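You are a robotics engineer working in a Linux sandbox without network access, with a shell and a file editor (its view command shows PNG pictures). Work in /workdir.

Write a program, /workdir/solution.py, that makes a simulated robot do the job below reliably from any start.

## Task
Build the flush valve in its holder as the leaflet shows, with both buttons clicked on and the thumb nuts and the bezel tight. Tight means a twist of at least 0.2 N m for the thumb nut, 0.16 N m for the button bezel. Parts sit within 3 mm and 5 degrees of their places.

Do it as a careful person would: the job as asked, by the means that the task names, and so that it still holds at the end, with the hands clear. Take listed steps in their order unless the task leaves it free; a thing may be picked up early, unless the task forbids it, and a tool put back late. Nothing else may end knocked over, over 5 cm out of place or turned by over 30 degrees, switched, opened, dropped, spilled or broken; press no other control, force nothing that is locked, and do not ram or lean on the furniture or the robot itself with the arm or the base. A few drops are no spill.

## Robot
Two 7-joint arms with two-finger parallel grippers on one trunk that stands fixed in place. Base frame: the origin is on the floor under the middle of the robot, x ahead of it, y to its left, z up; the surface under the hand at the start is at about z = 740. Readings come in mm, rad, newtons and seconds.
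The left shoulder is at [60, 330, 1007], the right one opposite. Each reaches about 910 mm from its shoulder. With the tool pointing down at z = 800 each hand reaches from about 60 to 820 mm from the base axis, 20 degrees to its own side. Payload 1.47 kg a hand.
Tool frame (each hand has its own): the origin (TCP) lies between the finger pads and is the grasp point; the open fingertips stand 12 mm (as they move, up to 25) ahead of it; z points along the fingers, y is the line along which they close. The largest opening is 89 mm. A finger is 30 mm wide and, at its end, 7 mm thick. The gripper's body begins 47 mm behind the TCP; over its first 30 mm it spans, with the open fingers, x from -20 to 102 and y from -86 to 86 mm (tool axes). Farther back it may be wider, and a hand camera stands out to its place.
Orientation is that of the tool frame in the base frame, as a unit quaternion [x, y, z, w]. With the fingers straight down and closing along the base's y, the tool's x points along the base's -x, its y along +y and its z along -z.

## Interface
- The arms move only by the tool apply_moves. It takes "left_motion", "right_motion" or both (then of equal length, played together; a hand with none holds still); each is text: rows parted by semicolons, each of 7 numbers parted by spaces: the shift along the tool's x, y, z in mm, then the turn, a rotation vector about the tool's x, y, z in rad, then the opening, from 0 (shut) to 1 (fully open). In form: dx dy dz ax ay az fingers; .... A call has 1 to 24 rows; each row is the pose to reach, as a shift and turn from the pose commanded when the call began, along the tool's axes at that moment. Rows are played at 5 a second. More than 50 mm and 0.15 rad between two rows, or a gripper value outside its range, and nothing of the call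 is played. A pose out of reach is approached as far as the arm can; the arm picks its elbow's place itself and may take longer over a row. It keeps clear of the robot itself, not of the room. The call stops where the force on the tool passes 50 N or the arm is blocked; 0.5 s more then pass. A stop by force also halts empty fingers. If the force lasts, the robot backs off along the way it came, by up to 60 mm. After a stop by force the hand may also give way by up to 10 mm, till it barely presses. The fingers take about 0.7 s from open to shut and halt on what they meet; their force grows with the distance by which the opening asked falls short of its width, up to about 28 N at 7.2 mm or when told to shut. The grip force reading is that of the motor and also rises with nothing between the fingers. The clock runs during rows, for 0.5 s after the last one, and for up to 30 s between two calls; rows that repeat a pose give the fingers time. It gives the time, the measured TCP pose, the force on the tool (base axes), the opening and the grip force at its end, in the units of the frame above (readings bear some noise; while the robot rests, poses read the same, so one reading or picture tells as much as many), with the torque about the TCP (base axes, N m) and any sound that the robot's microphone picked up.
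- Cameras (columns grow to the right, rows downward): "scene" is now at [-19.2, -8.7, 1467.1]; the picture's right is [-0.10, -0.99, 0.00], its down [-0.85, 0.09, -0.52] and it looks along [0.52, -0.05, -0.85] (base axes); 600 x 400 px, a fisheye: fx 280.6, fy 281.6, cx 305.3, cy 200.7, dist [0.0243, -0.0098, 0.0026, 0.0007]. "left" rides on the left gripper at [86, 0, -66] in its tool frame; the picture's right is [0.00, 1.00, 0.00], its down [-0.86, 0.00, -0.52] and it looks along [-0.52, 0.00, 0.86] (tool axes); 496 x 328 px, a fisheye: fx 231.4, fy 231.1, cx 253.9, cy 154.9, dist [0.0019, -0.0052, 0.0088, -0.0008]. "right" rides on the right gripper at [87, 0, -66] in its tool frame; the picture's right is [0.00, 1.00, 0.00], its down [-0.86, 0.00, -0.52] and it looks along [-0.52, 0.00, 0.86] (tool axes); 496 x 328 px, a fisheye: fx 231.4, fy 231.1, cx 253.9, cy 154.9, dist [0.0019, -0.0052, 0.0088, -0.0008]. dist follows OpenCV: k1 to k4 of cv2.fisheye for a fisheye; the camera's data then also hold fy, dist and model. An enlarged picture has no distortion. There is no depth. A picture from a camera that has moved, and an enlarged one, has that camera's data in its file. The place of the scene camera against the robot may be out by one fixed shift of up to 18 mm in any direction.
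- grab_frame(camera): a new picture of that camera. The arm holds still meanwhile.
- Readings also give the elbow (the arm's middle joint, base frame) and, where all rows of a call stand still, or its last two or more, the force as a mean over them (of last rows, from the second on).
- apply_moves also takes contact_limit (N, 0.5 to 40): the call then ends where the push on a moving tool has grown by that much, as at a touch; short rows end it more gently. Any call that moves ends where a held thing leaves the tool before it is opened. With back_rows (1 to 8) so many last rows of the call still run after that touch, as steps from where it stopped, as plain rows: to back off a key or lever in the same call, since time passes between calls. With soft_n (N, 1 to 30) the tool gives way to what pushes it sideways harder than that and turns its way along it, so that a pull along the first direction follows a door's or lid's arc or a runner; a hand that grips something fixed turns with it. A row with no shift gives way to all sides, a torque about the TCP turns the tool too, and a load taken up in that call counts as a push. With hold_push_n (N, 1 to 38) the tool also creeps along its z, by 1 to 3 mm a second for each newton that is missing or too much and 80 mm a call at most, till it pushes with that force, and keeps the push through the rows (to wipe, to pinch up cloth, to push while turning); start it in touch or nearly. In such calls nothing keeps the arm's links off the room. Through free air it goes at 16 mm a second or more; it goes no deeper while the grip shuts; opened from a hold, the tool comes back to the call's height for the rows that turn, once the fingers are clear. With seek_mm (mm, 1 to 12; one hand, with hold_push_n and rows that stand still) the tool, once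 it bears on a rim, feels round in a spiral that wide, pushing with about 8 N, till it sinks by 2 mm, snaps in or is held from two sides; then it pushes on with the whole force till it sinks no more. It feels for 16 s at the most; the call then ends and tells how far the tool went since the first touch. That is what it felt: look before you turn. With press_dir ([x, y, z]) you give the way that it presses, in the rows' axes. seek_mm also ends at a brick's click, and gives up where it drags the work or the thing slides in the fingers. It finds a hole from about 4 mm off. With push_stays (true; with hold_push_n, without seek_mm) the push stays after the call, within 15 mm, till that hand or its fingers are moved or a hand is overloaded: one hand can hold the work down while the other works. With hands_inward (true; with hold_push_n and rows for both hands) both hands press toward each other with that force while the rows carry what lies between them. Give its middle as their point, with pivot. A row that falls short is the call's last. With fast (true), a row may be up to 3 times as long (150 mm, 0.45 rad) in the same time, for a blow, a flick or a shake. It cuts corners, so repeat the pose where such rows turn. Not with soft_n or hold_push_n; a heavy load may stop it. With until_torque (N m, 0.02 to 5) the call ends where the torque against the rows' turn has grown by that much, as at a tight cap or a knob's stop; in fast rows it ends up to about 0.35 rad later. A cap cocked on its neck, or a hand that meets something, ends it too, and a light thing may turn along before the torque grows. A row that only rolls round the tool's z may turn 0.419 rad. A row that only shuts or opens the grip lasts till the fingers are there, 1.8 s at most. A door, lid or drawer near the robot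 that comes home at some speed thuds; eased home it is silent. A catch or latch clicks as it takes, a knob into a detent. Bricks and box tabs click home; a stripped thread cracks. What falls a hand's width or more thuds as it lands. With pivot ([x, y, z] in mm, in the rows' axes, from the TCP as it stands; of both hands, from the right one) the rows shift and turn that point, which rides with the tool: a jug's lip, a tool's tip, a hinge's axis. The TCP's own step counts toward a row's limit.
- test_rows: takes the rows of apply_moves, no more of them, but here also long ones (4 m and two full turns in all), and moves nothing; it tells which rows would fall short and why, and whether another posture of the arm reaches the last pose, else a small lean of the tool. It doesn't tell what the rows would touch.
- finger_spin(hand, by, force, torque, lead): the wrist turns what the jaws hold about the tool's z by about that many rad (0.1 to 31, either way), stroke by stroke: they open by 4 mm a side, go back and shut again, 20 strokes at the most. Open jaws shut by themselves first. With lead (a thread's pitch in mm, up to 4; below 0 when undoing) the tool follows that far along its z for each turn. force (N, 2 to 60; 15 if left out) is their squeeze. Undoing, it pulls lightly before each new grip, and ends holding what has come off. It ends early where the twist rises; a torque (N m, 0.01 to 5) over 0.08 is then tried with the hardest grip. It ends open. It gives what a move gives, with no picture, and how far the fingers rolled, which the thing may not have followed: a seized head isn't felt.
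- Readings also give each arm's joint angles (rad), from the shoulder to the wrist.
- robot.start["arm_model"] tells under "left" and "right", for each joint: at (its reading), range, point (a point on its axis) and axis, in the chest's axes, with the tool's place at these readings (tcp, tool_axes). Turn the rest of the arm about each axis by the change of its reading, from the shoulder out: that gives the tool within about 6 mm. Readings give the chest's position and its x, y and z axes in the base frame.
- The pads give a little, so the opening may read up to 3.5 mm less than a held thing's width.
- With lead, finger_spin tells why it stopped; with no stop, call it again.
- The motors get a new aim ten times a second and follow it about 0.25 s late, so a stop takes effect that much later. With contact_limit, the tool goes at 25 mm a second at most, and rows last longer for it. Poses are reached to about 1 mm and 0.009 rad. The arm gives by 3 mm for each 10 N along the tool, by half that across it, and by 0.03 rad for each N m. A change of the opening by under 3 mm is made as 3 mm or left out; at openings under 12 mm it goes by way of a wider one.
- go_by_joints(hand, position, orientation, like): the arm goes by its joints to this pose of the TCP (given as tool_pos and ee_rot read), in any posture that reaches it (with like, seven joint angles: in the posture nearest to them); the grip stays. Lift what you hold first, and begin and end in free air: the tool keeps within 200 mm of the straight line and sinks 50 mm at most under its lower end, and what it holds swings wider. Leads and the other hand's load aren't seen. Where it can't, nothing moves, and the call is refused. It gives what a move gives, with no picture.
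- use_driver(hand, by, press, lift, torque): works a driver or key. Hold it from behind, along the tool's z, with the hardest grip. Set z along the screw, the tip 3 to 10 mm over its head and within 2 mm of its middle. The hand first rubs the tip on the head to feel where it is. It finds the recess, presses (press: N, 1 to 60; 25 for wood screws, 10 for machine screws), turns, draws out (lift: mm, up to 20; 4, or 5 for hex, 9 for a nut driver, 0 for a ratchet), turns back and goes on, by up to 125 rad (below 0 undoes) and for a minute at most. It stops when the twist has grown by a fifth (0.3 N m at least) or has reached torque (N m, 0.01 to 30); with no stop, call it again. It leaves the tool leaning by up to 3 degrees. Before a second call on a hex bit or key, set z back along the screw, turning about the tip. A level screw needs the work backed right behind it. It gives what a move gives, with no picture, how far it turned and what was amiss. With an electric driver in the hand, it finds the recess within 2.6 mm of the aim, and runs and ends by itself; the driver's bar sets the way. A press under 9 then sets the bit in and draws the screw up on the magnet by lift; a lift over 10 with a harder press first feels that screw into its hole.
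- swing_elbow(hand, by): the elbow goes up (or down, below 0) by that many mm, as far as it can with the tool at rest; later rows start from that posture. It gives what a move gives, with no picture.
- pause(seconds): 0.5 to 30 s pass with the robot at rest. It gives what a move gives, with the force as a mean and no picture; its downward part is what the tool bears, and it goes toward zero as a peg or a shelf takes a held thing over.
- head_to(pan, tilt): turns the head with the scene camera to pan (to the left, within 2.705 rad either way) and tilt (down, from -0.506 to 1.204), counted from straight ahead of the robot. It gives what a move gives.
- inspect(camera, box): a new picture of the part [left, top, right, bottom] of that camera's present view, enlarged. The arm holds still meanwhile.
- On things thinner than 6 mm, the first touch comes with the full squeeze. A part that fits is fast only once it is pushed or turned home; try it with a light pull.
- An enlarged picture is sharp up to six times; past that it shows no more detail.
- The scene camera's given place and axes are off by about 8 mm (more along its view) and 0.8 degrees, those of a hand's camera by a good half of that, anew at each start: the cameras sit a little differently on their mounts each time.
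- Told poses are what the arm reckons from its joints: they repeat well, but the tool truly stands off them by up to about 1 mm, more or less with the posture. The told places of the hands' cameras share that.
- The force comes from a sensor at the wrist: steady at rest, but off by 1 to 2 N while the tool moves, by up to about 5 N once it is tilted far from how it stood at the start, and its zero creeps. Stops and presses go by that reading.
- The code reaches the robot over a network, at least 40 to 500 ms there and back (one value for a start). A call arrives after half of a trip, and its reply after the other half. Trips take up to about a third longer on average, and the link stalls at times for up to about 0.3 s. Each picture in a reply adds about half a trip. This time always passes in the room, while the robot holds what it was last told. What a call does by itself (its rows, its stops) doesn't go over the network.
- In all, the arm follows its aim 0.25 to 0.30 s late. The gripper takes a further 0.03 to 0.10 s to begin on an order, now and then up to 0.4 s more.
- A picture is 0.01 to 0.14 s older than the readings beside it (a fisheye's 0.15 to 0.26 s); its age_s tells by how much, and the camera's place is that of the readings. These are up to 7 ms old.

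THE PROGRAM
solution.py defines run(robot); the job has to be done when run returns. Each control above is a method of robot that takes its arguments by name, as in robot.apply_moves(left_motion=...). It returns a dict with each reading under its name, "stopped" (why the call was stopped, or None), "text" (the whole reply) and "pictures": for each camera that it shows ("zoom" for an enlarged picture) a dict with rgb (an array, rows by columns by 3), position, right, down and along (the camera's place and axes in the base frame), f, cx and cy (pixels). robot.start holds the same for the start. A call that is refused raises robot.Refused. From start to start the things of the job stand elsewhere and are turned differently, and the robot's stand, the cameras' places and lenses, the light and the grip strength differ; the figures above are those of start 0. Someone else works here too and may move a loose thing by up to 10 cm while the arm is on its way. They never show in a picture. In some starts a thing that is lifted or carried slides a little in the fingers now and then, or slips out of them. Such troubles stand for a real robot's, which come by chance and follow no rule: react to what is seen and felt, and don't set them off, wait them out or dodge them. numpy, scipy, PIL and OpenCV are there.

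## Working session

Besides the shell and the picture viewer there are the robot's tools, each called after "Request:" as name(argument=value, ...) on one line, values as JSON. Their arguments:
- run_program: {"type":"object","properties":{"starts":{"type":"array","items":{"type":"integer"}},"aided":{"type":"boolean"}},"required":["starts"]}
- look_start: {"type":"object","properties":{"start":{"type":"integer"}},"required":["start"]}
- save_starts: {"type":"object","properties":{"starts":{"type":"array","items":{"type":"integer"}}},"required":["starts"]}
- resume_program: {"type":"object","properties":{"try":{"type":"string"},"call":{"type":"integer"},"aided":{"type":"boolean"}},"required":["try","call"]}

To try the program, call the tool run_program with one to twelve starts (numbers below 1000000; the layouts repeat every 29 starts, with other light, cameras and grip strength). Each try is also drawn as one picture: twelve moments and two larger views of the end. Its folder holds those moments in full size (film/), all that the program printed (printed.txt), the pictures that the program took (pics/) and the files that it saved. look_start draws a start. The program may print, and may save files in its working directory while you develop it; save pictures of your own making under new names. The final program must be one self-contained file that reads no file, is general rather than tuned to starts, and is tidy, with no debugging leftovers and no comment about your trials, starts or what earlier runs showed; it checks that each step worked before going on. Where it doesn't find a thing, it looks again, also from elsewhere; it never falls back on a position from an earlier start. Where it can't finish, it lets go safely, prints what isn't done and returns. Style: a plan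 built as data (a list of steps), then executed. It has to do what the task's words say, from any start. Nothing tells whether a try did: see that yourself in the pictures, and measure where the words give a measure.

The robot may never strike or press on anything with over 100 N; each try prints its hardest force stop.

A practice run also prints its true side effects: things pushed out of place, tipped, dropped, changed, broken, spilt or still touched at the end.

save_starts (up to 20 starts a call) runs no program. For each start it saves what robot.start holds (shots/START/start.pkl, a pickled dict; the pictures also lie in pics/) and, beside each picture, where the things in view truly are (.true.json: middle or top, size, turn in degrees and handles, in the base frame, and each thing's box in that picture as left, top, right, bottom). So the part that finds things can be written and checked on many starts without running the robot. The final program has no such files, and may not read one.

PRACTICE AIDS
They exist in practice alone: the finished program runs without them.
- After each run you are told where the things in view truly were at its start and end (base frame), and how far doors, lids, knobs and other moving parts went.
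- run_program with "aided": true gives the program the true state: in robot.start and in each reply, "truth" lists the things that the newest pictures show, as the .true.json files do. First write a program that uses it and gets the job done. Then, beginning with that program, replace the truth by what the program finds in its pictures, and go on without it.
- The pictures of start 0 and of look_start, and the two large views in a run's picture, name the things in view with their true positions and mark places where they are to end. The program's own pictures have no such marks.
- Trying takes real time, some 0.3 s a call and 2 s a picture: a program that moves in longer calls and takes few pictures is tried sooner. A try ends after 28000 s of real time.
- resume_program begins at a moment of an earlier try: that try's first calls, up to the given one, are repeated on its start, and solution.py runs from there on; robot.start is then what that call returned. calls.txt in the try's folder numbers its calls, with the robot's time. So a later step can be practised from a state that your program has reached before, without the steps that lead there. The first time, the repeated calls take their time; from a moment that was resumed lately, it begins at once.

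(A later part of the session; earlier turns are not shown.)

```bash
cd /workdir; ls runs/024_start0 runs/024_start2 | head -80; cat runs/024_start0/log.txt | head -150
```

```text
runs/024_start0:
calls.txt
d0046_survey.jpg
d0051_refresh.jpg
d0056_spot.jpg
d0061_spot.jpg
d0068_held.jpg
d0068_sight.jpg
d0079_held.jpg
d0079_sight.jpg
d0099_survey.jpg
d0103_refresh.jpg
d0109_refresh.jpg
d0115_refresh.jpg
d0119_refresh.jpg
d0123_refresh.jpg
d0129_refresh.jpg
d0133_refresh.jpg
d0139_refresh.jpg
film
film.png
log.txt
pics
printed.txt
solution.py
state00.pkl
state01.pkl
v0019.pkl
v0023.pkl
v0027.pkl
v0038.pkl
v0042.pkl
v0046.pkl
v0051.pkl
v0056.pkl
v0061.pkl
v0068.pkl
v0079.pkl
v0103.pkl
v0109.pkl
v0115.pkl
v0119.pkl
v0123.pkl
v0129.pkl
v0133.pkl
v0139.pkl

runs/024_start2:
calls.txt
film
film.png
log.txt
pics
printed.txt
solution.py
state00.pkl
v0019.pkl
v0023.pkl
v0027.pkl
v0049.pkl
v0053.pkl
v0057.pkl
v0079.pkl
v0083.pkl
v0087.pkl
v0109.pkl
v0113.pkl
v0117.pkl
v0139.pkl
v0143.pkl
v0147.pkl
v0169.pkl
v0173.pkl
v0177.pkl
   1     1 STEP 0 find the holder and the parts real 1
  28    50     test_rows {} | None F None w None  ['left hand would fall short: row 4 (row 4: the arm would meet the other arm; short by 88.0 mm and 0.419 rad; no clear posture reaches the last pose fro']
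  29    50     test_rows {} | None F None w None  ['left hand would fall short: row 4 (row 4: the arm would meet the other arm; short by 41.0 mm and 0.209 rad; no clear posture reaches the last pose fro']
  30    50     test_rows {} | None F None w None  ['left hand would fall short: row 4 (row 4: the arm would meet the other arm; short by 59.0 mm and 0.279 rad; no clear posture reaches the last pose fro']
  31    50     test_rows {} | None F None w None  ['left hand would fall short: row 4 (row 4: the arm would meet the other arm; short by 88.0 mm and 0.506 rad; no clear posture reaches the last pose fro']
  46    80 holder [594.9  -5.3 740. ] [ 0. -0.] [array([-2.6,  2.3, -4. ,  0.3,  0.1,  0.4]), array([ 3.4,  5.9,  0.9,  0.1, -0.3, -0.3])] [ -1.9  -5.8 -14.3  -0.5   0.7   0.1]
  46    80 survey [] missing []
  46    80 PRINT done: find the holder and the parts
  47    93 STEP 1 push the seal onto its seat real 92
  48    93   choose left [435.9 217.9 771. ] h-30 t0.0 w20/34 -> [594.9  -0.3 813. ] h-45 t0.0 cost 2.1 FINAL 0.7s
  51    99   refresh valve seal [436.6 218.4 740. ] rot[ 0. -0. -0.] r0.94 truth [436.0, 218.0, 748.0] y138.0 t0 z740.0
  52    99   choose left [436.6 218.4 771. ] h-30 t0.0 w20/34 -> [594.9  -0.3 813. ] h-45 t-0.0 cost 2.1 FINAL 0.7s
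  56   104   spot valve seal [436.2 218.4 740. ] rot[-0. -0. -0.] r0.98
  61   110   spot valve seal [436.3 218.4 740. ] rot[-0. -0.  0.] r0.96
  68   120   held valve seal [595.4   0.3 863.8] rot[ -0.1  -0.3 -14.7] r0.92 d [-0.  -0.3 -0.1 -0.1  0.2  0. ] truth [595.0, 0.0, 872.0] y123.0 t0 z864.0
  68   120   sight valve base [594.9  -0.3 828. ] yaw 0.1 sup 0.90
  79   131   held valve seal [595.   -0.3 833.1] rot[ -0.2  -0.3 -14.7] r0.93 d [ 0.4 -0.2 -0.3 -0.1  0.1  0. ] truth [595.0, 0.0, 841.0] y123.0 t0 z833.0
  79   131   sight valve base [595.    0.1 827.8] yaw 0.1 sup 0.89
  83   136     apply_moves {'contact_limit': 6.0} | [595.4, -1.1, 855.8] F [-0.2, -0.2, 0.4] w 19.6 stopped in row 5 (left hand): the force on the tool changed by as much as was asked; the commanded pose now li []
  84   139     apply_moves {'hold_push_n': 36, 'soft_n': 2} | [594.8, -0.1, 811.7] F [-1.8, 1.6, 19.9] w 19.3  []
  85   142     apply_moves {'hold_push_n': 36, 'soft_n': 2} | [595.3, -0.8, 811.0] F [-1.7, 1.1, 35.9] w 19.3  []
  86   146     apply_moves {'hold_push_n': 36, 'soft_n': 2} | [595.3, -0.8, 811.0] F [1.0, -0.5, 36.0] w 19.3  []
  86   146   slide True err [ 0.3  0.  -0.1] bottom [595.8  -0.5 780.9] F [1.0, -0.5, 36.0]
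  88   149 PRINT push the seal onto its seat: the left arm fell short of a pose
  89   152 SEARCH valve seal
  99   160 survey [] missing []
 103   169   refresh None
 109   182   refresh None
 115   194   refresh None
 119   201   refresh None
 123   206   refresh None
 129   216   refresh None
 133   221   refresh None
 139   230   refresh None
 139   230 PRINT stopped: the valve seal is nowhere to be seen
 139   230 PRINT not done: push the seal onto its seat; put the overflow tube on the seal; put the large float on the tube; put the first collar on the tube; put the small float on the tube; put the second collar on the tube; put a spacer on its column; put a spacer on its column; put the bridge on the columns; put a thumb nut on its column; tighten the thumb nut; put a thumb nut on its column; tighten the thumb nut; put a push rod into the bridge; put a push rod into the bridge; put the large button on its rod; click the large button on; put the small button on its rod; click the small button on; put the bezel over the buttons; tighten the bezel
 141   235 END real 246
```

```bash
cd /workdir; wc -l dev/src/* dev/debug.py; cat dev/src/10_head* dev/src/20_geom* dev/src/50_arm*
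```

```text
   26 dev/src/10_head.py
  267 dev/src/20_geom.py
   72 dev/src/30_shapes.py
   40 dev/src/35_gripper.py
  337 dev/src/40_vision.py
  181 dev/src/50_arm.py
  122 dev/src/60_table.py
  174 dev/src/70_planner.py
  232 dev/src/80_job.py
  225 dev/src/90_plan.py
  127 dev/debug.py
 1803 total
"""Builds the flush valve in its holder, in the order of the leaflet.

Every thing is modelled as a few convex prisms. The same models serve to find things in the
pictures, to measure how a part sits in the fingers, and to choose grips that touch nothing else.
Lengths are mm and angles degrees unless a name says otherwise; poses are 4 x 4 matrices.
"""
from collections import Counter
from dataclasses import dataclass, field
from functools import cached_property, lru_cache
from itertools import islice, product

import cv2
import numpy as np
from numpy.linalg import inv, norm
from scipy.spatial.transform import Rotation

TABLE = 740.0


class Trouble(Exception):
    """Something went wrong that another attempt may put right."""


class GiveUp(Exception):
    """The job cannot go on."""


# ---------------------------------------------------------------- geometry

def shift(x=0.0, y=0.0, z=0.0):
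    pose = np.eye(4)
    pose[:3, 3] = x, y, z
    return pose


def turn(x=0.0, y=0.0, z=0.0):
    pose = np.eye(4)
    pose[:3, :3] = Rotation.from_rotvec([x, y, z], degrees=True).as_matrix()
    return pose


def twist(vector):
    return shift(*vector[:3]) @ turn(*vector[3:])


def untwist(pose):
    return np.r_[pose[:3, 3], Rotation.from_matrix(pose[:3, :3]).as_rotvec(degrees=True)]


def raised(pose, by):
    return shift(z=by) @ pose


def wrap(angle):
    return (angle + 180) % 360 - 180


def attitude(pose):
    """Yaw and tilt of a pose whose y axis is level."""
    return np.degrees([np.arctan2(-pose[0, 1], pose[1, 1]), np.arctan2(-pose[2, 0], pose[2, 2])])


def carry(pose, points):
    return np.asarray(points, float) @ pose[:3, :3].T + pose[:3, 3]


def unit(vectors):
    return vectors / np.maximum(norm(vectors, axis=-1, keepdims=True), 1e-9)


def apart(a, b):
    """The level distance between two poses."""
    return norm(a[:2, 3] - b[:2, 3])


def grid(centre, half_x, half_y, step):
    x, y = np.meshgrid(np.arange(-half_x, half_x + 0.1, step), np.arange(-half_y, half_y + 0.1, step))
    return np.c_[x.ravel() + centre[0], y.ravel() + centre[1], np.full(x.size, TABLE)]


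def arc(radius, x, y, start, end, count):
    angles = np.radians(np.linspace(start, end, count))
    return np.c_[x + radius * np.cos(angles), y + radius * np.sin(angles)]


def disc(radius, x=0.0, y=0.0):
    count = 48 if radius > 8 else 24
    return arc(radius, x, y, 0, 360 - 360 / count, count)


def box(x0, x1, y0, y1):
    x0, x1, y0, y1 = min(x0, x1), max(x0, x1), min(y0, y1), max(y0, y1)
    return np.array([[x0, y0], [x1, y0], [x1, y1], [x0, y1]], float)


def slab(half_x, half_y, corner):
    x, y = half_x - corner, half_y - corner
    quarters = ((x, y, 0), (-x, y, 90), (-x, -y, 180), (x, -y, 270))
    return np.vstack([arc(corner, cx, cy, start, start + 90, 7) for cx, cy, start in quarters])


def rim(polygon, z, spacing=4.0, most=64):
    """Evenly spaced points on a level polygon, and the direction of its outline at each."""
    sides = np.roll(polygon, -1, 0) - polygon
    lengths = norm(sides, axis=1)
    ends = np.cumsum(lengths)
    count = int(np.clip(ends[-1] / spacing, 12, most))
    along = (np.arange(count) + 0.37) * ends[-1] / count
    side = np.searchsorted(ends, along)
    points = polygon[side] + sides[side] * (1 - (ends[side] - along) / lengths[side])[:, None]
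    return np.c_[points, np.full(count, z)], np.c_[unit(sides[side]), np.zeros(count)]


def walls(polygon):
    """Outward normals and offsets of the sides of an anticlockwise convex polygon."""
    normals = unit(np.roll(polygon, -1, 0) - polygon)[:, ::-1] * [1, -1]
    return normals, (normals * polygon).sum(1)


class Prism:
    """A convex polygon drawn out between two heights."""

    def __init__(self, polygon, low, high):
        self.polygon, self.low, self.high = polygon, low, high
        self.normals, self.offsets = walls(polygon)
        self.corners = np.vstack([np.c_[polygon, np.full(len(polygon), z)] for z in (low, high)])

    @cached_property
    def rims(self):
        return [rim(self.polygon, self.low), rim(self.polygon, self.high)]

    def skin(self, spacing):
        """Points spread over the prism's surface."""
        heights = np.linspace(self.low, self.high, int((self.high - self.low) / spacing) + 2)
        outline = rim(self.polygon, 0, spacing, 200)[0][:, :2]
        if len(self.polygon) == 4:
            outline = np.vstack([outline, self.polygon])
        face = grid(self.polygon.mean(0), *np.ptp(self.polygon, axis=0) / 2, spacing)[:, :2]
        face = face[(face @ self.normals.T < self.offsets - 1).all(1)]
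        return np.vstack([np.c_[flat, np.full(len(flat), z)] for flat, levels in
                          ((outline, heights), (face, (self.low, self.high))) for z in levels])

    def edges(self, eye):
        """Both rims, and the upright lines that are sharp or that bound the prism as seen from the eye."""
        facing = self.normals @ eye[:2] > self.offsets
        sharp = (self.normals * np.roll(self.normals, 1, 0)).sum(1) < 0.7
        count = int(np.clip((self.high - self.low) / 4, 1, 16))
        heights = self.low + (np.arange(count) + 0.5) * (self.high - self.low) / count
        upright = np.tile([0.0, 0.0, 1.0], (count, 1))
        return self.rims + [(np.c_[np.tile(corner, (count, 1)), heights], upright)
                            for corner in self.polygon[sharp | (facing != np.roll(facing, 1))]]

    def hides(self, points, eye, grown):
        """Whether the way from each point to the eye passes through the prism."""
        ways = eye - points
        room = np.c_[self.offsets - points[:, :2] @ self.normals.T,
                     self.high - points[:, 2], points[:, 2] - self.low] + grown
        rate = np.c_[ways[:, :2] @ self.normals.T, ways[:, 2], -ways[:, 2]]
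        rate[np.abs(rate) < 1e-9] = 1e-9
        crossing = room / rate
        enters = np.where(rate < 0, crossing, 0).max(1)
        leaves = np.where(rate > 0, crossing, 1).min(1)
        return enters < leaves


@dataclass(frozen=True)
class Hold:
    """How a part is gripped: its width, how far down the fingers reach, what they stay above, and where."""
    width: float
    low: float
    floor: float = 0.0
    x: float = 0.0
    y: float = 0.0
    sided: bool = False


@dataclass(eq=False)
class Shape:
    """Prisms, and further outlines that show on them (marks).

    `rests` gives, for each tilt in which the thing can rest, points that then show its colour.
    `period` is the turn after which it looks the same again, or zero if it is round.
    `telltale` is a detail that shows which way round it is.
    """
    name: str
    prisms: list
    marks: list = field(default_factory=list)
    colour: str = ''
    rests: dict = field(default_factory=dict)
    period: float = 0.0
    hold: Hold = None
    telltale: 'Shape' = None

    @cached_property
    def corners(self):
        return np.vstack([prism.corners for prism in self.prisms])

    @cached_property
    def skin(self):
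        return np.vstack([prism.skin(7) for prism in self.prisms])

    @cached_property
    def height(self):
        return self.corners[:, 2].max()

    def resting(self, yaw, tilt):
        """The pose in which it rests on the plane z = 0, its middle over the origin."""
        pose = turn(z=yaw) @ turn(y=tilt) @ shift(z=-self.height / 2)
        return raised(pose, -carry(pose, self.corners)[:, 2].min())


class Body:
    """A shape at a pose."""

    def __init__(self, shape, pose):
        self.shape, self.pose, self.rating = shape, pose, 0.0

    @property
    def origin(self):
        return self.pose[:3, 3]

    @cached_property
    def corners(self):
        return carry(self.pose, self.shape.corners)

    @property
    def middle(self):
        return carry(self.pose, [0, 0, self.shape.height / 2])

    @cached_property
    def bounds(self):
        return self.corners.min(0), self.corners.max(0)

    @cached_property
    def ball(self):
        centre = sum(self.bounds) / 2
        return centre, norm(self.corners - centre, axis=1).max()

    def moved(self, pose):
        return Body(self.shape, pose)

    def edges(self, eye, others=()):
        """The points of the body's edges that the eye sees, and the edges' directions there."""
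        own_eye = carry(inv(self.pose), eye)
        lines = self.shape.marks + [line for prism in self.shape.prisms for line in prism.edges(own_eye)]
        points = carry(self.pose, np.vstack([line[0] for line in lines]))
        directions = np.vstack([line[1] for line in lines]) @ self.pose[:3, :3].T
        seen = ~self.hides(points + 1.2 * unit(eye - points), eye, -0.15)
        for other in others:
            seen[seen] = ~other.hides(points[seen], eye, -0.15)
        return points[seen], directions[seen]

    def hides(self, points, eye, grown=0.0):
        hidden = np.zeros(len(points), bool)
        centre, radius = self.ball
        near = norm(np.cross(unit(points - eye), centre - eye), axis=1) < radius + 1
        if near.any():
            back = inv(self.pose)
            own_points, own_eye = carry(back, points[near]), carry(back, eye)
            hidden[near] = np.any([prism.hides(own_points, own_eye, grown) for prism in self.shape.prisms], 0)
        return hidden

    @cached_property
    def footprints(self):
        """For each prism, the walls of its outline from above, and its top."""
        result = []
        for prism in self.shape.prisms:
            corners = carry(self.pose, prism.corners)
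            hull = cv2.convexHull(np.float32(corners[:, :2].round(2)))[:, 0].astype(float)
            result.append((*walls(hull), corners[:, 2].max()))
        return result

    def clearance(self, points, enough=30.0):
        """The least distance from the points to the body or the space beneath it."""
        low, high = self.bounds[0] - enough, self.bounds[1] + enough
        points = points[(points[:, :2] > low[:2]).all(1) & (points < high).all(1)]
        for normals, offsets, top in self.footprints if len(points) else ():
            beside = (points[:, :2] @ normals.T - offsets).max(1)
            enough = min(enough, np.maximum(beside, points[:, 2] - top).min())
        return enough



def clearance(points, bodies, enough=30.0):
    """The least distance from the points to any of the bodies, up to `enough`."""
    points = points[points[:, 2] < max((body.bounds[1][2] for body in bodies), default=0) + enough]
    if not len(points):
        return enough
    low, high = points.min(0) - enough, points.max(0) + enough
    for body in bodies:
        if (body.bounds[1] > low).all() and (body.bounds[0][:2] < high[:2]).all():
            enough = body.clearance(points, enough)
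    return enough


# ---------------------------------------------------------------- the arms

WIDEST = 88.7
SPARE = 6.0
DOWN = turn(x=180)


def tool_pose(point, heading, tilt=0.0):
    """The hand's camera is on the side of the heading; with a tilt, the fingers point that way too."""
    return shift(*point) @ turn(z=heading) @ turn(y=-tilt) @ DOWN


def heading_of(pose):
    _, _, z, w = Rotation.from_matrix((pose @ DOWN)[:3, :3]).as_quat()
    return 2 * np.degrees(np.arctan2(z, w))


def tilt_of(pose):
    return np.degrees(np.arctan2(pose[2, 0], -pose[2, 2]))


class Link:
    """Calls the robot, and keeps its newest readings and what it has heard."""

    def __init__(self, robot):
        self.robot, self.readings, self.sounds = robot, robot.start, []

    def call(self, control, **arguments):
        try:
            reply = getattr(self.robot, control)(**arguments)
        except self.robot.Refused as refusal:
            raise Trouble(f'{control} was refused: {refusal}') from refusal
        if 'left_tool_pos' in reply:
            self.readings = reply
        self.sounds += [line for line in reply['text'].splitlines() if line.startswith('heard')]
        return reply


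class Arm:
    def __init__(self, link, side):
        self.link, self.side, self.sign = link, side, 1 if side == 'left' else -1
        self.shoulder = np.array([60.0, 330.0 * self.sign, 1007.0])
        self.lens = link.readings['pictures'][side]
        self.mount = inv(self.pose) @ camera_pose(self.lens)
        self.camera_error = np.eye(4)
        self.asked = WIDEST
        self.load = None    # the part in the fingers, as a body in the tool's frame
        self.gripped = 0.0  # its width between them
        home = np.array([300.0, 400.0 * self.sign, 1100.0])
        self.home = tool_pose(home, self.bearing(home))

    @property
    def pose(self):
        pose = shift(*self.link.readings[self.side + '_tool_pos'])
        pose[:3, :3] = Rotation.from_quat(self.link.readings[self.side + '_ee_rot']).as_matrix()
        return pose

    @property
    def opening(self):
        return self.link.readings[self.side + '_grip_width']

    @property
    def held(self):
        return self.load.moved(self.pose @ self.load.pose)

    def bearing(self, point):
        return np.degrees(np.arctan2(point[1] - self.shoulder[1], point[0] - self.shoulder[0]))

    def winding(self, pose):
        """How far the wrist is turned from its middle."""
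        return wrap(heading_of(pose) - self.bearing(pose[:3, 3]))

    def spare(self, pose):
        """By how much the arm could be shorter and still reach the pose."""
        way = self.shoulder - (pose[:3, 3] - 246.8 * pose[:3, 2])
        along = way @ pose[:3, 2]
        return 648.8 - np.hypot(along, norm(way - along * pose[:3, 2]) - 76)

    def drawn_in(self, pose):
        """The pose, brought as much nearer to the shoulder as it takes to reach it."""
        inward = shift(*3 * unit(self.shoulder[:2] - pose[:2, 3]))
        for _ in range(60):
            if self.spare(pose) > SPARE:
                break
            pose = inward @ pose
        return pose

    def skin(self, pose, opening):
        """Points on the hand and on the underside of the forearm."""
        wrist = pose[:3, 3] - 246.8 * pose[:3, 2]
        along = unit(self.shoulder - wrist)
        beside = unit(np.cross(along, [0, 0, 1]))
        forearm = [wrist + np.arange(0, 320, 12)[:, None] * along + side * beside - [0, 0, under]
                   for side, under in ((-45, 25), (-22, 45), (0, 50), (22, 45), (45, 25))]
        return np.vstack([carry(pose, hand_skin(round(opening))), *forearm])

    def way(self, goals, step=40.0, turn_step=7.0, start=None):
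        """Poses at short steps from here through the goals; the wrist turns by way of its middle."""
        def spelled(pose, heading):
            return np.r_[pose[:3, 3], heading, untwist(turn(z=-heading) @ pose @ DOWN)[3:5]]

        start = self.pose if start is None else start
        joint = self.sign * np.degrees(self.link.readings[self.side + '_joint angles'][6])
        joint *= abs(wrap(heading_of(start) - heading_of(self.pose))) < 1
        last = spelled(start, self.bearing(start[:3, 3]) + joint + wrap(self.winding(start) - joint))
        poses = []
        for goal in goals:
            change = wrap(heading_of(goal) - last[3])
            heading = last[3] + change if abs(change) < 10 else self.bearing(goal[:3, 3]) + self.winding(goal)
            aim = spelled(goal, heading)
            count = int(max(norm(aim[:3] - last[:3]) / step, norm(aim[3:] - last[3:]) / turn_step)) + 1
            for x, y, z, heading, roll, pitch in np.linspace(last, aim, count + 1)[1:]:
                poses.append(shift(x, y, z) @ turn(z=heading) @ turn(roll, pitch) @ DOWN)
            last = aim
        return poses

    def rows(self, poses):
        back, rows = inv(self.pose), []
        for pose in poses:
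            step = untwist(back @ pose)
            rows.append(' '.join(f'{value:.4f}' for value in (*step[:3], *np.radians(step[3:]), self.asked / WIDEST)))
        return {self.side + '_motion': '; '.join(rows)}

    def can_reach(self, goals):
        """Whether the robot finds no fault with the way through the goals."""
        poses = self.way(goals, step=300, turn_step=45)
        return len(poses) <= 24 and 'fall short' not in self.link.call('test_rows', **self.rows(poses))['text']

    def play(self, poses, **options):
        """Goes through the poses; returns False if something stopped it."""
        for first in range(0, len(poses), 22):
            batch = poses[first:first + 22]
            reply = self.link.call('apply_moves', **self.rows(batch), **options)
            if self.load and self.opening < self.gripped - 4.5:
                name, self.load = self.load.shape.name, None
                raise Trouble(f'the {name} has slipped out of the fingers')
            if reply['stopped']:
                return False
            miss = untwist(inv(self.pose) @ batch[-1])
            if 'hold_push_n' not in options and (norm(miss[:3]) > 8 or norm(miss[3:]) > 2.5):
                raise Trouble(f'the {self.side} arm fell short of a pose')
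        return True

    def go(self, *goals, step=40.0):
        if not self.play(self.way(goals, step)):
            raise Trouble(f'the {self.side} arm was stopped on its way')

    def feel(self, goal, force=6.0, step=2.5):
        """Goes slowly to the goal; returns False if it touched something first."""
        return self.play(self.way([goal], step), contact_limit=force)

    def press(self, force, rows=12, **options):
        self.play([self.pose] * rows, hold_push_n=force, **options)

    def settle(self, goal, point=(0, 0, 0), within=0.35):
        """Puts a point of the tool right where the goal has it; small errors only give to a longer move."""
        for _ in range(4):
            miss = carry(goal, point) - carry(self.pose, point)
            if norm(miss[:2]) < within and abs(miss[2]) < 1:
                break
            self.go(shift(*miss + [0, 0, 2]) @ self.pose)
            self.go(shift(*carry(goal, point) - carry(self.pose, point)) @ self.pose)

    def jaws(self, opening):
        self.asked = float(np.clip(opening, 0, WIDEST))
        self.play([self.pose])

    def view(self, point, radius):
        """An enlarged picture of what lies about a point."""
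        self.link.call('pause', seconds=0.5)
        seen = carry(inv(self.pose @ self.mount), point)
        focal, centre = self.lens['f'], np.array([self.lens['cx'], self.lens['cy']])
        pixel = centre + focal * np.arctan2(norm(seen[:2]), seen[2]) * unit(seen[:2])
        size, half = np.array(self.lens['rgb'].shape[1::-1]), focal * np.arctan(radius / norm(seen))
        first, last = np.clip(pixel - half, 0, size), np.clip(pixel + half, 0, size)
        if (last - first < 20).any():
            raise Trouble(f'the {self.side} camera does not see the place')
        picture = self.link.call('inspect', camera=self.side, box=np.r_[first, last].tolist())['pictures']['zoom']
        return View(picture, self.camera_error, [Body(fingers(round(self.opening)), self.pose)])
```

```bash
cd /workdir; cat dev/src/30_shapes* dev/src/35_gripper* dev/src/40_vision*
```

```text
# ---------------------------------------------------------------- the things

def ring_spots(radius, z):
    return rim(disc(radius), z, most=12)[0]


def axis_spots(low, high):
    return np.c_[np.zeros((8, 2)), np.linspace(low, high, 8)]


def ring(name, colour, outer, bore, height, low):
    return Shape(name, [Prism(disc(outer), 0, height)], [rim(disc(bore), height - 0.7)], colour,
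                 {0: ring_spots((outer + bore) / 2, height)}, hold=Hold(2 * outer, low))


def button(name, flat, dots):
    """The origin is the socket, x points away from the flat side."""
    half = np.degrees(np.arccos((12 - flat) / 21))
    outline = arc(21, -12, 0, -half, half, 25)
    marks = [rim(outline, 19.5), rim(disc(4), 0)] + [rim(disc(2.4, 0, y), 24) for y in dots]
    rests = {0: rim(0.6 * outline + 0.4 * outline.mean(0), 24, most=12)[0],
             90: np.array([[-flat, y, z] for y in (-15, -5, 5, 15) for z in (5, 10, 15)])}
    groove = Shape('groove', [Prism(box(-flat - 0.1, -flat, -18, 18), 19.2, 19.8)])
    return Shape(name, [Prism(outline, 0, 24)], marks, 'chrome', rests, 360,
                 Hold(np.ptp(outline[:, 1]), 12, x=max(-flat + 1, -10), sided=True), groove)


VALVE_Y, COLUMN_Y, ROD_Y, SLOT_Y = 5.0, 67.0, 12.0, 24.0
ENDS = (1, -1)

BLOCK = Shape('holder',
              [Prism(slab(56, 105, 6), 0, 27.7)]
              + [Prism(disc(5, x, y), 28.5, 37) for end in ENDS
                 for x, y in ((39.8, 55 * end), (-39.8, 55 * end), (0, 88.8 * end))],
              [rim(disc(3.5, 44 * side, 93 * end), 28.6) for side in ENDS for end in ENDS])
SEAT = Shape('valve seat', [Prism(disc(27.6, 0, VALVE_Y), 36, 41.3), Prism(disc(5.1, 0, VALVE_Y), 42, 87.7)],
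             [rim(disc(22.1, 0, VALVE_Y), 41)])
BASE = Shape('valve base',
             [Prism(slab(34, 83, 14), 28, 35.6), *SEAT.prisms]
             + [Prism(disc(radius, 0, COLUMN_Y * end), low, high) for end in ENDS
                for radius, low, high in ((4.85, 36, 146), (4.0, 146, 160))], SEAT.marks)
HOLDER = Shape('holder', BLOCK.prisms + BASE.prisms, BLOCK.marks + BASE.marks, 'wood',
               {0: rim(slab(49, 99, 12), 28, most=20)[0]}, 180)
RACK = Shape('rod rack', [Prism(slab(16, 45, 4), 0, 18)], [], 'wood', {0: rim(slab(11, 39, 4), 18, most=12)[0]}, 180)

SEAL = Shape('valve seal', [Prism(disc(28.4), 0, 4), Prism(disc(9.7), 4, 16)], [rim(disc(5.6), 15.3)],
             'red', {0: ring_spots(21, 4)}, hold=Hold(20, 6, floor=4))
TUBE = Shape('overflow tube', [Prism(disc(26), 0.6, 6), Prism(disc(14), 6, 98)], [rim(disc(10.55), 97.3)],
             'white', {0: np.vstack([ring_spots(20, 6), ring_spots(12, 97)[::2]]), 97.4: axis_spots(10, 90)},
             hold=Hold(28, 78))
LARGE_FLOAT = ring('large float', 'blue', 26.7, 14.8, 26, 13)
SMALL_FLOAT = ring('small float', 'green', 22.7, 14.8, 22, 8)
COLLAR = ring('float collar', 'yellow', 18.85, 14.75, 15, 3)
NUT = ring('thumb nut', 'blue', 12.7, 4.45, 15, 3)
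SPACER = Shape('column spacer', [Prism(disc(13), 0, 4), Prism(disc(8.8), 4, 96), Prism(disc(13), 96, 100)],
               [rim(disc(6.2), 100)], 'black', {0: axis_spots(4, 96), 90: axis_spots(4, 96)}, hold=Hold(26, 86))
BRIDGE = Shape('valve bridge', [Prism(slab(25, 82, 16), 0, 9), Prism(disc(23.9, 0, VALVE_Y), 9, 31)],
               [rim(disc(radius, 0, y), z) for end in ENDS
                for radius, y, z in ((5.6, COLUMN_Y * end, 8.4), (4.35, VALVE_Y + ROD_Y * end, 30.4))],
               'white', {0: rim(slab(17, 76, 12), 9, most=16)[0]}, 360, Hold(48, 13, floor=9, y=VALVE_Y))
ROD = Shape('push rod', [Prism(disc(4), 0, 38)], [], 'orange', {0: axis_spots(19, 37), 90: axis_spots(3, 35)},
            hold=Hold(8, 24))
LARGE_BUTTON = button('large flush button', 13.7, (4, -4))
SMALL_BUTTON = button('small flush button', 7.7, (0,))
BEZEL = Shape('button bezel', [Prism(disc(28), 0, 12), Prism(disc(28.2), 12, 33)], [rim(disc(22.6), 32.4)],
              'chrome', {0: ring_spots(25.3, 33)}, hold=Hold(56.5, 17))

# Things of one family may be taken for each other. The plainest to recognise come first.
FAMILIES = ((BRIDGE,), (SEAL,), (COLLAR,), (SMALL_FLOAT,), (LARGE_FLOAT, NUT), (RACK,), (ROD,), (TUBE,), (SPACER,),
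            (BEZEL, LARGE_BUTTON, SMALL_BUTTON))

def tip_of(opening):
    """How far the fingertips stand ahead of the tool's origin."""
    return np.sqrt(55 ** 2 - (opening / 2 - 8.9) ** 2) - 30


def fingertips(tool, opening):
    """The height of the fingertips' lowest corner."""
    return carry(tool, [[x, 0, tip_of(opening)] for x in (-15, 15)])[:, 2].min()


@lru_cache(maxsize=None)
def fingers(opening):
    """Both fingers with their links, in the tool's frame."""
    tip, pad = tip_of(opening), opening / 2
    elbow_y, elbow_z = 53.4 + 0.35 * opening, tip - 71 - 0.12 * opening
    prisms = []
    for side in ENDS:
        prisms += [Prism(box(-15, 15, side * pad, side * (pad + 7)), tip - 10, tip),
                   Prism(box(-15, 15, side * pad, side * (pad + 14)), tip - 40, tip - 10),
                   Prism(box(-14, 14, side * (pad + 2), side * (pad + 22)), tip - 55, tip - 38)]
        for share in (0.33, 0.67, 1.0):
            y, z = pad + 17 + share * (elbow_y - pad - 17), tip - 38 + share * (elbow_z + 46 - tip)
            prisms.append(Prism(box(-9, 9, side * (y - 20), side * y), z - 22, z))
    return Shape('fingers', prisms)


WRIST = Shape('wrist',
              [Prism(box(-20, 20, -50, 50), -75, -47), Prism(box(-28, 28, -50, 50), -110, -75),
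               Prism(box(-37, 37, -52, 52), -185, -110), Prism(disc(48)[::4], -290, -185),
               Prism(box(-55, -28, -15, 15), -123, -87), Prism(box(74, 108, -13, 13), -101, -66),
               Prism(box(55, 80, -6, 6), -115, -84), Prism(box(28, 55, -6, 6), -135, -102)])


@lru_cache(maxsize=None)
def hand_skin(opening):
    """Points on the whole hand, thinned out where they are far from the fingertips."""
    points = np.vstack([fingers(opening).skin, WRIST.skin])
    cell = np.where(points[:, 2:] < -140, 14, np.where(points[:, 2:] < -25, 6, 1))
    return points[np.unique(np.c_[points // cell, cell], axis=0, return_index=True)[1]]

# ---------------------------------------------------------------- seeing

# Ranges of redness, blueness and lightness (logarithmic), each measured against the table top.
COLOURS = {
    'table': ((-0.08, 0.08), (-0.1, 0.1), (-1.0, 0.6)),
    'red': ((0.7, 2.0), (-0.9, -0.15), (-1.5, 0.5)),
    'orange': ((0.45, 1.5), (-2.5, -0.5), (-1.5, 0.7)),
    'wood': ((0.3, 0.85), (-1.0, -0.25), (-0.8, 0.8)),
    'yellow': ((0.15, 0.6), (-2.5, -0.42), (-0.8, 0.9)),
    'green': ((-0.6, -0.09), (-0.8, -0.08), (-0.8, 0.6)),
    'blue': ((-0.8, 0.05), (0.3, 1.5), (-1.0, 0.7)),
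    'white': ((0.08, 0.34), (-0.18, 0.25), (-0.3, 2.0)),
    'black': ((-0.12, 0.4), (-0.2, 0.3), (-3.0, -0.3)),
    'chrome': ((0.07, 0.6), (-0.4, 0.9), (-1.3, 2.0)),
}
FAR = 1e5
REACHES = (4, 2.5, 1.5, 1.0, 0.7)


def camera_pose(picture):
    pose = shift(*picture['position'])
    pose[:3, :3] = Rotation.from_matrix(np.c_[picture['right'], picture['down'], picture['along']]).as_matrix()
    return pose


def mosaic(pictures):
    """Joins enlarged pictures that one camera took from one pose."""
    focal = max(picture['f'] for picture in pictures)
    spans = np.array([[(np.array(corner) - (picture['cx'], picture['cy'])) / picture['f'] * focal
                       for corner in ((0, 0), picture['rgb'].shape[1::-1])] for picture in pictures])
    first = spans[:, 0].min(0)
    size = tuple(int(n) for n in spans[:, 1].max(0) - first)
    total, weight = np.zeros((*size[::-1], 3), np.float32), np.full(size[::-1], 1e-6, np.float32)
    for picture, span in zip(pictures, spans):
        warp = np.c_[np.eye(2) * focal / picture['f'], span[0] - first]
        inner = np.pad(np.ones(np.array(picture['rgb'].shape[:2]) - 4, np.uint8), 2)
        share = cv2.warpAffine(cv2.distanceTransform(inner, cv2.DIST_L1, 3), warp, size)
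        total += cv2.warpAffine(picture['rgb'], warp, size, flags=cv2.INTER_CUBIC) * share[..., None]
        weight += share
    return dict(pictures[0], rgb=np.uint8(total / weight[..., None] + 0.5), f=focal, cx=-first[0], cy=-first[1])


class View:
    """An undistorted picture with its camera's pose; `screens` are bodies known to stand in the way."""

    def __init__(self, picture, error=np.eye(4), screens=()):
        self.rgb, self.focal = picture['rgb'], picture['f']
        self.centre = np.array([picture['cx'], picture['cy']])
        self.size = np.array(self.rgb.shape[1::-1])
        self.told = camera_pose(picture)
        self.camera = self.told @ error
        self.screens = list(screens)
        self.image = cv2.GaussianBlur(np.float32(self.rgb), (0, 0), 0.8)
        self.flows = {}

    @property
    def eye(self):
        return self.camera[:3, 3]

    def project(self, points):
        seen = (points - self.eye) @ self.camera[:3, :3]
        return self.centre + self.focal * seen[..., :2] / np.maximum(seen[..., 2:], 1.0)

    def scale(self, point):
        """Pixels to a millimetre at a point."""
        return self.focal / max((point - self.eye) @ self.camera[:3, 2], 1.0)

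    def inside(self, pixels, border=3):
        within = np.abs(pixels - (self.size - 1) / 2) <= (self.size - 1) / 2 - border
        return within[..., 0] & within[..., 1]

    def sample(self, layer, pixels):
        column, row = (np.clip(pixels[..., k] + 0.5, 0, self.size[k] - 1).astype(int) for k in (0, 1))
        return layer[row, column]

    def across(self, points, directions):
        """The pixels of points on edges, and the unit normals of those edges in the picture."""
        pixels = self.project(points)
        return pixels, unit(self.project(points + 0.05 * directions) - pixels)[..., ::-1] * [1, -1]

    @cached_property
    def tints(self):
        light = np.log(self.image + 4)
        red, green, blue = np.moveaxis(light, -1, 0)
        tints = np.dstack([red - green, blue - (red + green) / 2, light.mean(-1)])
        some = tints[::3, ::3].reshape(-1, 3)
        some = some[(some[:, 0] < -0.04) & (some[:, 1] < 0.05) & (some[:, 2] > 3.3)]
        return tints - (np.median(some, 0) if len(some) > 100 else np.array([-0.14, -0.17, 4.7]))

    def coloured(self, colour):
        low, high = np.transpose(COLOURS[colour])
        return cv2.inRange(self.tints, low, high) > 0

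    def outreach(self, bodies=()):
        """For each pixel, the level distance up to which the bodies leave the view free."""
        patches = []
        for body in (*self.screens, *bodies):
            for prism in body.shape.prisms:
                corners = carry(body.pose, prism.corners)
                distance = 0.0 if body in self.screens else norm((corners - self.eye)[:, :2], axis=1).min()
                patches.append((distance, np.int32(np.rint(np.clip(self.project(corners), -1e4, 1e4)))))
        free = np.full(self.size[::-1], FAR, np.float32)
        for distance, pixels in sorted(patches, key=lambda patch: -patch[0]):
            cv2.fillConvexPoly(free, cv2.convexHull(pixels), distance)
        return cv2.erode(free, np.ones((3, 3)))

    def shows(self, points, pixels, free):
        distances = np.hypot(points[..., 0] - self.eye[0], points[..., 1] - self.eye[1])
        return self.inside(pixels) & (self.sample(free, pixels) > distances)

    @cached_property
    def grain(self):
        """The usual colour step between neighbouring pixels where there is no edge."""
        return max(float(np.median(norm(self.image[::4, 1:] - self.image[::4, :-1], axis=-1))), 0.6)

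    def flow(self, blur):
        """The direction of nearby edges, as cosine and sine of twice their normal's angle."""
        if blur not in self.flows:
            dx, dy = (cv2.Sobel(self.image, -1, *order) / 8 for order in ((1, 0), (0, 1)))
            xx, yy, xy = (cv2.GaussianBlur((a * b).sum(-1), (0, 0), blur) for a, b in ((dx, dx), (dy, dy), (dx, dy)))
            self.flows[blur] = np.dstack([xx - yy, 2 * xy]) / (xx + yy + (2.5 * self.grain) ** 2)[..., None]
        return self.flows[blur]

    def match(self, body, others, reach):
        """Looks for the body's edges within `reach` of where they should show.

        Gives the edge points, the way in which each is seen to lie off, by how much, and how clearly.
        """
        points, directions = body.edges(self.eye, [*self.screens, *others])
        pixels, normals = self.across(points, directions)
        keep = self.inside(pixels)
        points, pixels, normals = points[keep], pixels[keep], normals[keep]
        if not len(points):
            return points, points, np.zeros(0), np.zeros(0)
        span = max(reach * self.scale(body.ball[0]), 1.5)
        offsets = np.arange(-np.ceil(span) - 1, np.ceil(span) + 1.1, 0.5)
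        line = pixels[:, None] + offsets[:, None] * normals[:, None]
        along = (normals[:, ::-1] * [1, -1])[:, None]
        profile = sum(cv2.remap(self.image, np.float32(line + k * along), None, cv2.INTER_CUBIC,
                                borderMode=cv2.BORDER_REPLICATE) for k in (-1.5, 0, 1.5)) / 3
        steps, offsets = norm(profile[:, 2:] - profile[:, :-2], axis=-1), offsets[1:-1]
        peaks = np.zeros(steps.shape, bool)
        peaks[:, 1:-1] = (steps[:, 1:-1] >= steps[:, :-2]) & (steps[:, 1:-1] > steps[:, 2:])
        best = np.argmax(peaks * steps * np.exp(-(offsets / span) ** 2), 1).clip(1, len(offsets) - 2)
        each = np.arange(len(best))
        before, at, after = (steps[each, best + k] for k in (-1, 0, 1))
        found = offsets[best] + 0.25 * np.clip((before - after) / np.minimum(before - 2 * at + after, -1e-6), -2, 2)
        clear = peaks[each, best] * np.clip(at / self.grain / 3 - 0.6, 0, 1)
        seen = (points - self.eye) @ self.camera[:3, :3]
        ways = np.c_[normals, -(normals * seen[:, :2]).sum(1) / seen[:, 2]] @ self.camera[:3, :3].T
        return points, ways, found * seen[:, 2] / self.focal, clear

    def support(self, body, others=()):
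        """The share of the body's visible edges that the picture bears out."""
        points, _, misses, clear = self.match(body, others, 0.8)
        close = np.abs(misses) < max(0.6, 1.0 / self.scale(body.ball[0]))
        return float((clear * close).sum() / max(len(points), 12))


def levers(points, ways, frame):
    """How far each point moves along its way for a small twist about a frame."""
    axes = frame[:3, :3]
    return np.c_[ways @ axes, np.radians(np.cross(points - frame[:3, 3], ways) @ axes)]


def trust(misses, clear, reach):
    """Weights that discount stray edges, and allow for neighbouring points erring together."""
    weights = clear / (1 + (3 * misses / reach) ** 2)
    return weights / 0.12 ** 2 * min(1.0, 25 / max(len(misses), 1))


def improve(guess, slack, terms):
    """One Gauss-Newton step; `slack` tells how far each unknown may stray from zero."""
    normal = np.diag(1 / np.maximum(slack, 1e-4) ** 2)
    pull = -normal @ guess
    for jacobian, misses, weights in terms:
        normal = normal + jacobian.T @ (jacobian * weights[:, None])
        pull = pull + jacobian.T @ (misses * weights)
    return guess + np.linalg.solve(normal, pull)


def fit(view, body, slack, others=(), frame=None, reaches=REACHES):
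    """Moves a body, by a twist about the frame, until its edges lie on those of the picture."""
    frame = shift(*body.origin) if frame is None else frame
    guess, fitted = np.zeros(6), body
    for reach in reaches:
        points, ways, misses, clear = view.match(fitted, others, reach)
        jacobian, stepped = levers(points, ways, frame), guess
        for _ in range(3):
            left = misses - jacobian @ (stepped - guess)
            stepped = improve(stepped, np.array(slack, float), [(jacobian, left, trust(left, clear, reach))])
        guess = stepped
        fitted = body.moved(frame @ twist(guess) @ inv(frame) @ body.pose)
    return fitted


def calibrate(views, holder, holder_slack, camera_slack):
    """Finds how a camera truly sits on its mount from its views of the holder; corrects the views."""
    slack = np.r_[camera_slack, holder_slack, np.tile([0.3, 0.3, 0.3, 0.05, 0.05, 0.05], len(views))]
    guess, fitted = np.zeros(len(slack)), holder
    for view in views:
        view.camera = view.told
    # Each view is first fitted alone, since the told camera may be off by more than the edges' spacing.
    cameras = []
    for view in views:
        rough = find(view, HOLDER, grid(holder.origin, 45, 45, 3), attitudes=[attitude(holder.pose)], least=0.0)
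        if not rough:
            raise Trouble('the holder does not show where it should')
        alone = fit(view, rough[0], (9, 9, 9, 2, 2, 2), reaches=(6, 5, 4, 3, 2, 1.5, 1))
        cameras.append(holder.pose @ inv(alone.pose) @ view.told)
    matches = []
    for view, camera in zip(views, cameras):
        view.camera = camera
        matches.append(view.match(holder, (), 0.8))
        if view.support(holder) < 0.4:
            raise Trouble('the holder does not look as it should')
    for _ in range(6):
        fitted, terms = holder.pose @ twist(guess[6:12]), []
        for k, (view, camera, (points, ways, misses, clear)) in enumerate(zip(views, cameras, matches)):
            own = slice(12 + 6 * k, 18 + 6 * k)
            view.camera = view.told @ twist(guess[:6]) @ twist(guess[own])
            expected = carry(camera @ inv(view.camera) @ fitted @ inv(holder.pose), points)
            jacobian = np.zeros((len(points), len(guess)))
            jacobian[:, :6] = jacobian[:, own] = -levers(points, ways, camera)
            jacobian[:, 6:12] = levers(points, ways, holder.pose)
            terms.append((jacobian, misses - ((expected - points) * ways).sum(1), trust(misses, clear, 0.8)))
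        guess = improve(guess, slack, terms)
    return twist(guess[:6]), holder.moved(holder.pose @ twist(guess[6:12]))


def attitudes_of(shape, fallen=False):
    """The yaws and tilts in which to look for a thing; a round one is taken to stand unless it has fallen."""
    step = 360 / np.ceil(max(24, 0.5 * np.ptp(shape.corners, axis=0).max()))
    return [(yaw, tilt) for tilt in shape.rests if shape.period or bool(tilt) == fallen
            for yaw in (np.arange(0, shape.period or 360, step) if shape.period or tilt else [0])]


def find(view, shape, places, others=(), count=1, attitudes=None, least=0.42):
    """Looks for up to `count` things of one shape that rest on the places."""
    free = view.outreach([other for other in others if not nested(shape, other.shape)])
    coloured = view.coloured(shape.colour)
    places = near_colour(view, coloured & (free == FAR), shape, places)
    tried = []
    for yaw, tilt in attitudes_of(shape) if attitudes is None else attitudes:
        tilt = min(shape.rests, key=lambda rest: abs(wrap(rest - tilt)))
        resting = shape.resting(yaw, tilt)
        share = colour_share(view, coloured, free, places[:, None] + carry(resting, shape.rests[tilt]))
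        enough = share > np.clip(share.max(initial=0) - 0.2, 0.3, 0.6)
        likely, share = places[enough], share[enough]
        cells = np.unique(likely[:, :2] // 60, axis=0, return_inverse=True)[1].ravel()
        for cell in range(cells.max(initial=-1) + 1):
            group = likely[cells == cell]
            scores = edge_scores(view, Body(shape, shift(*group.mean(0)) @ resting), group - group.mean(0), free)
            scores *= share[cells == cell]
            tried.append((scores.max(), tilt, Body(shape, shift(*group[scores.argmax()]) @ resting)))
    rated, seeds = [], []
    for score, tilt, body in sorted(tried, key=lambda entry: -entry[0]):
        if score > 0.15 and len(seeds) < 2 * count + 6 and not any(alike(body, seed) for seed in seeds):
            seeds.append(body)
            body = fit(view, body, (6, 6, 0, 0, 0, 12 if shape.period or tilt else 0), others)
            share = colour_share(view, coloured, free, carry(body.pose, shape.rests[tilt])[None])[0]
            body.rating = view.support(body, others) * min(1.0, 0.3 + share)
            detail = view.support(Body(shape.telltale, body.pose), [body, *others]) if shape.telltale and tilt else 0
            rated.append((body.rating * (1 + 0.4 * detail), body))
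    found = []
    for _, body in sorted(rated, key=lambda entry: -entry[0]):
        if body.rating > least and len(found) < count and not any(overlap(body, other) for other in [*found, *others]):
            found.append(body)
    return found


def follow(view, body, tool, others):
    """Finds how a part sits in the fingers, also after it has slid or swung between them."""
    frame = tool.copy()
    frame[:3, 3] = body.middle
    slack = (2, 0.6, 1.5, 0.7, 2.5, 2.5 if body.shape.period else 0.3)
    best = fit(view, body, slack, others, frame, REACHES[1:])
    best.rating = view.support(best, others)
    if best.rating < 0.75:
        free = view.outreach()
        offsets = grid((0, 0), 12, 15, 1.5)[:, :2] @ tool[:3, [0, 2]].T
        for swing in range(-24, 25, 4):
            swung = body.moved(frame @ turn(y=swing) @ inv(frame) @ body.pose)
            offset = shift(*offsets[edge_scores(view, swung, offsets, free).argmax()])
            rival = fit(view, swung.moved(offset @ swung.pose), slack, others, offset @ frame, REACHES[1:])
            rival.rating = view.support(rival, others)
            if rival.rating > best.rating + 0.06:
                best = rival
    return best


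def near_colour(view, coloured, shape, places):
    """Those of the places that show in the picture and have enough of the colour about them."""
    middles = places + [0, 0, min(shape.height / 2, 25)]
    pixels = view.project(middles)
    half = 0.7 * np.ptp(shape.corners, axis=0).max() * view.focal / norm(middles - view.eye, axis=1)
    (left, top), (right, bottom) = (np.clip(pixels + side * half[:, None], 0, view.size).astype(int).T
                                    for side in (-1, 1))
    sums = cv2.integral(np.uint8(coloured))
    amount = sums[bottom, right] - sums[top, right] - sums[bottom, left] + sums[top, left]
    return places[view.inside(pixels, -20) & (amount > 0.08 * half ** 2)]


def colour_share(view, coloured, free, spots):
    """For each row of spots, the share that has the right colour; zero where too few of them show."""
    pixels = view.project(spots)
    shown = view.shows(spots, pixels, free)
    count = shown.sum(1)
    return (view.sample(coloured, pixels) & shown).sum(1) / np.maximum(count, 1) * (count >= 0.5 * spots.shape[1])


def edge_scores(view, body, offsets, free):
    """How well the picture's edges run along the body's own when it is moved by each offset."""
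    points, directions = body.edges(view.eye)
    every = len(points) // 60 + 1
    normals = view.across(points[::every], directions[::every])[1]
    points = points[::every] + offsets[:, None]
    pixels = view.project(points)
    flow = view.sample(view.flow(round(float(np.clip(1.2 * view.scale(body.origin), 1, 6)))), pixels)
    agree = flow[..., 0] * (normals[:, 0] ** 2 - normals[:, 1] ** 2) + flow[..., 1] * 2 * normals.prod(-1)
    shown = view.shows(points, pixels, free)
    return (agree * shown).sum(1) / np.maximum(shown.sum(1), 0.7 * shown.shape[1])


def alike(a, b):
    return norm(a.middle - b.middle) < 9 and (a.pose[:3, :3] * b.pose[:3, :3]).sum() > 2.8


def nested(a, b):
    return {a, b} == {ROD, RACK}


def overlap(a, b):
    return not nested(a.shape, b.shape) and min(a.clearance(b.ball[0][None]), b.clearance(a.ball[0][None]),
                                                a.clearance(b.corners) + 4, b.clearance(a.corners) + 4) < 0
```

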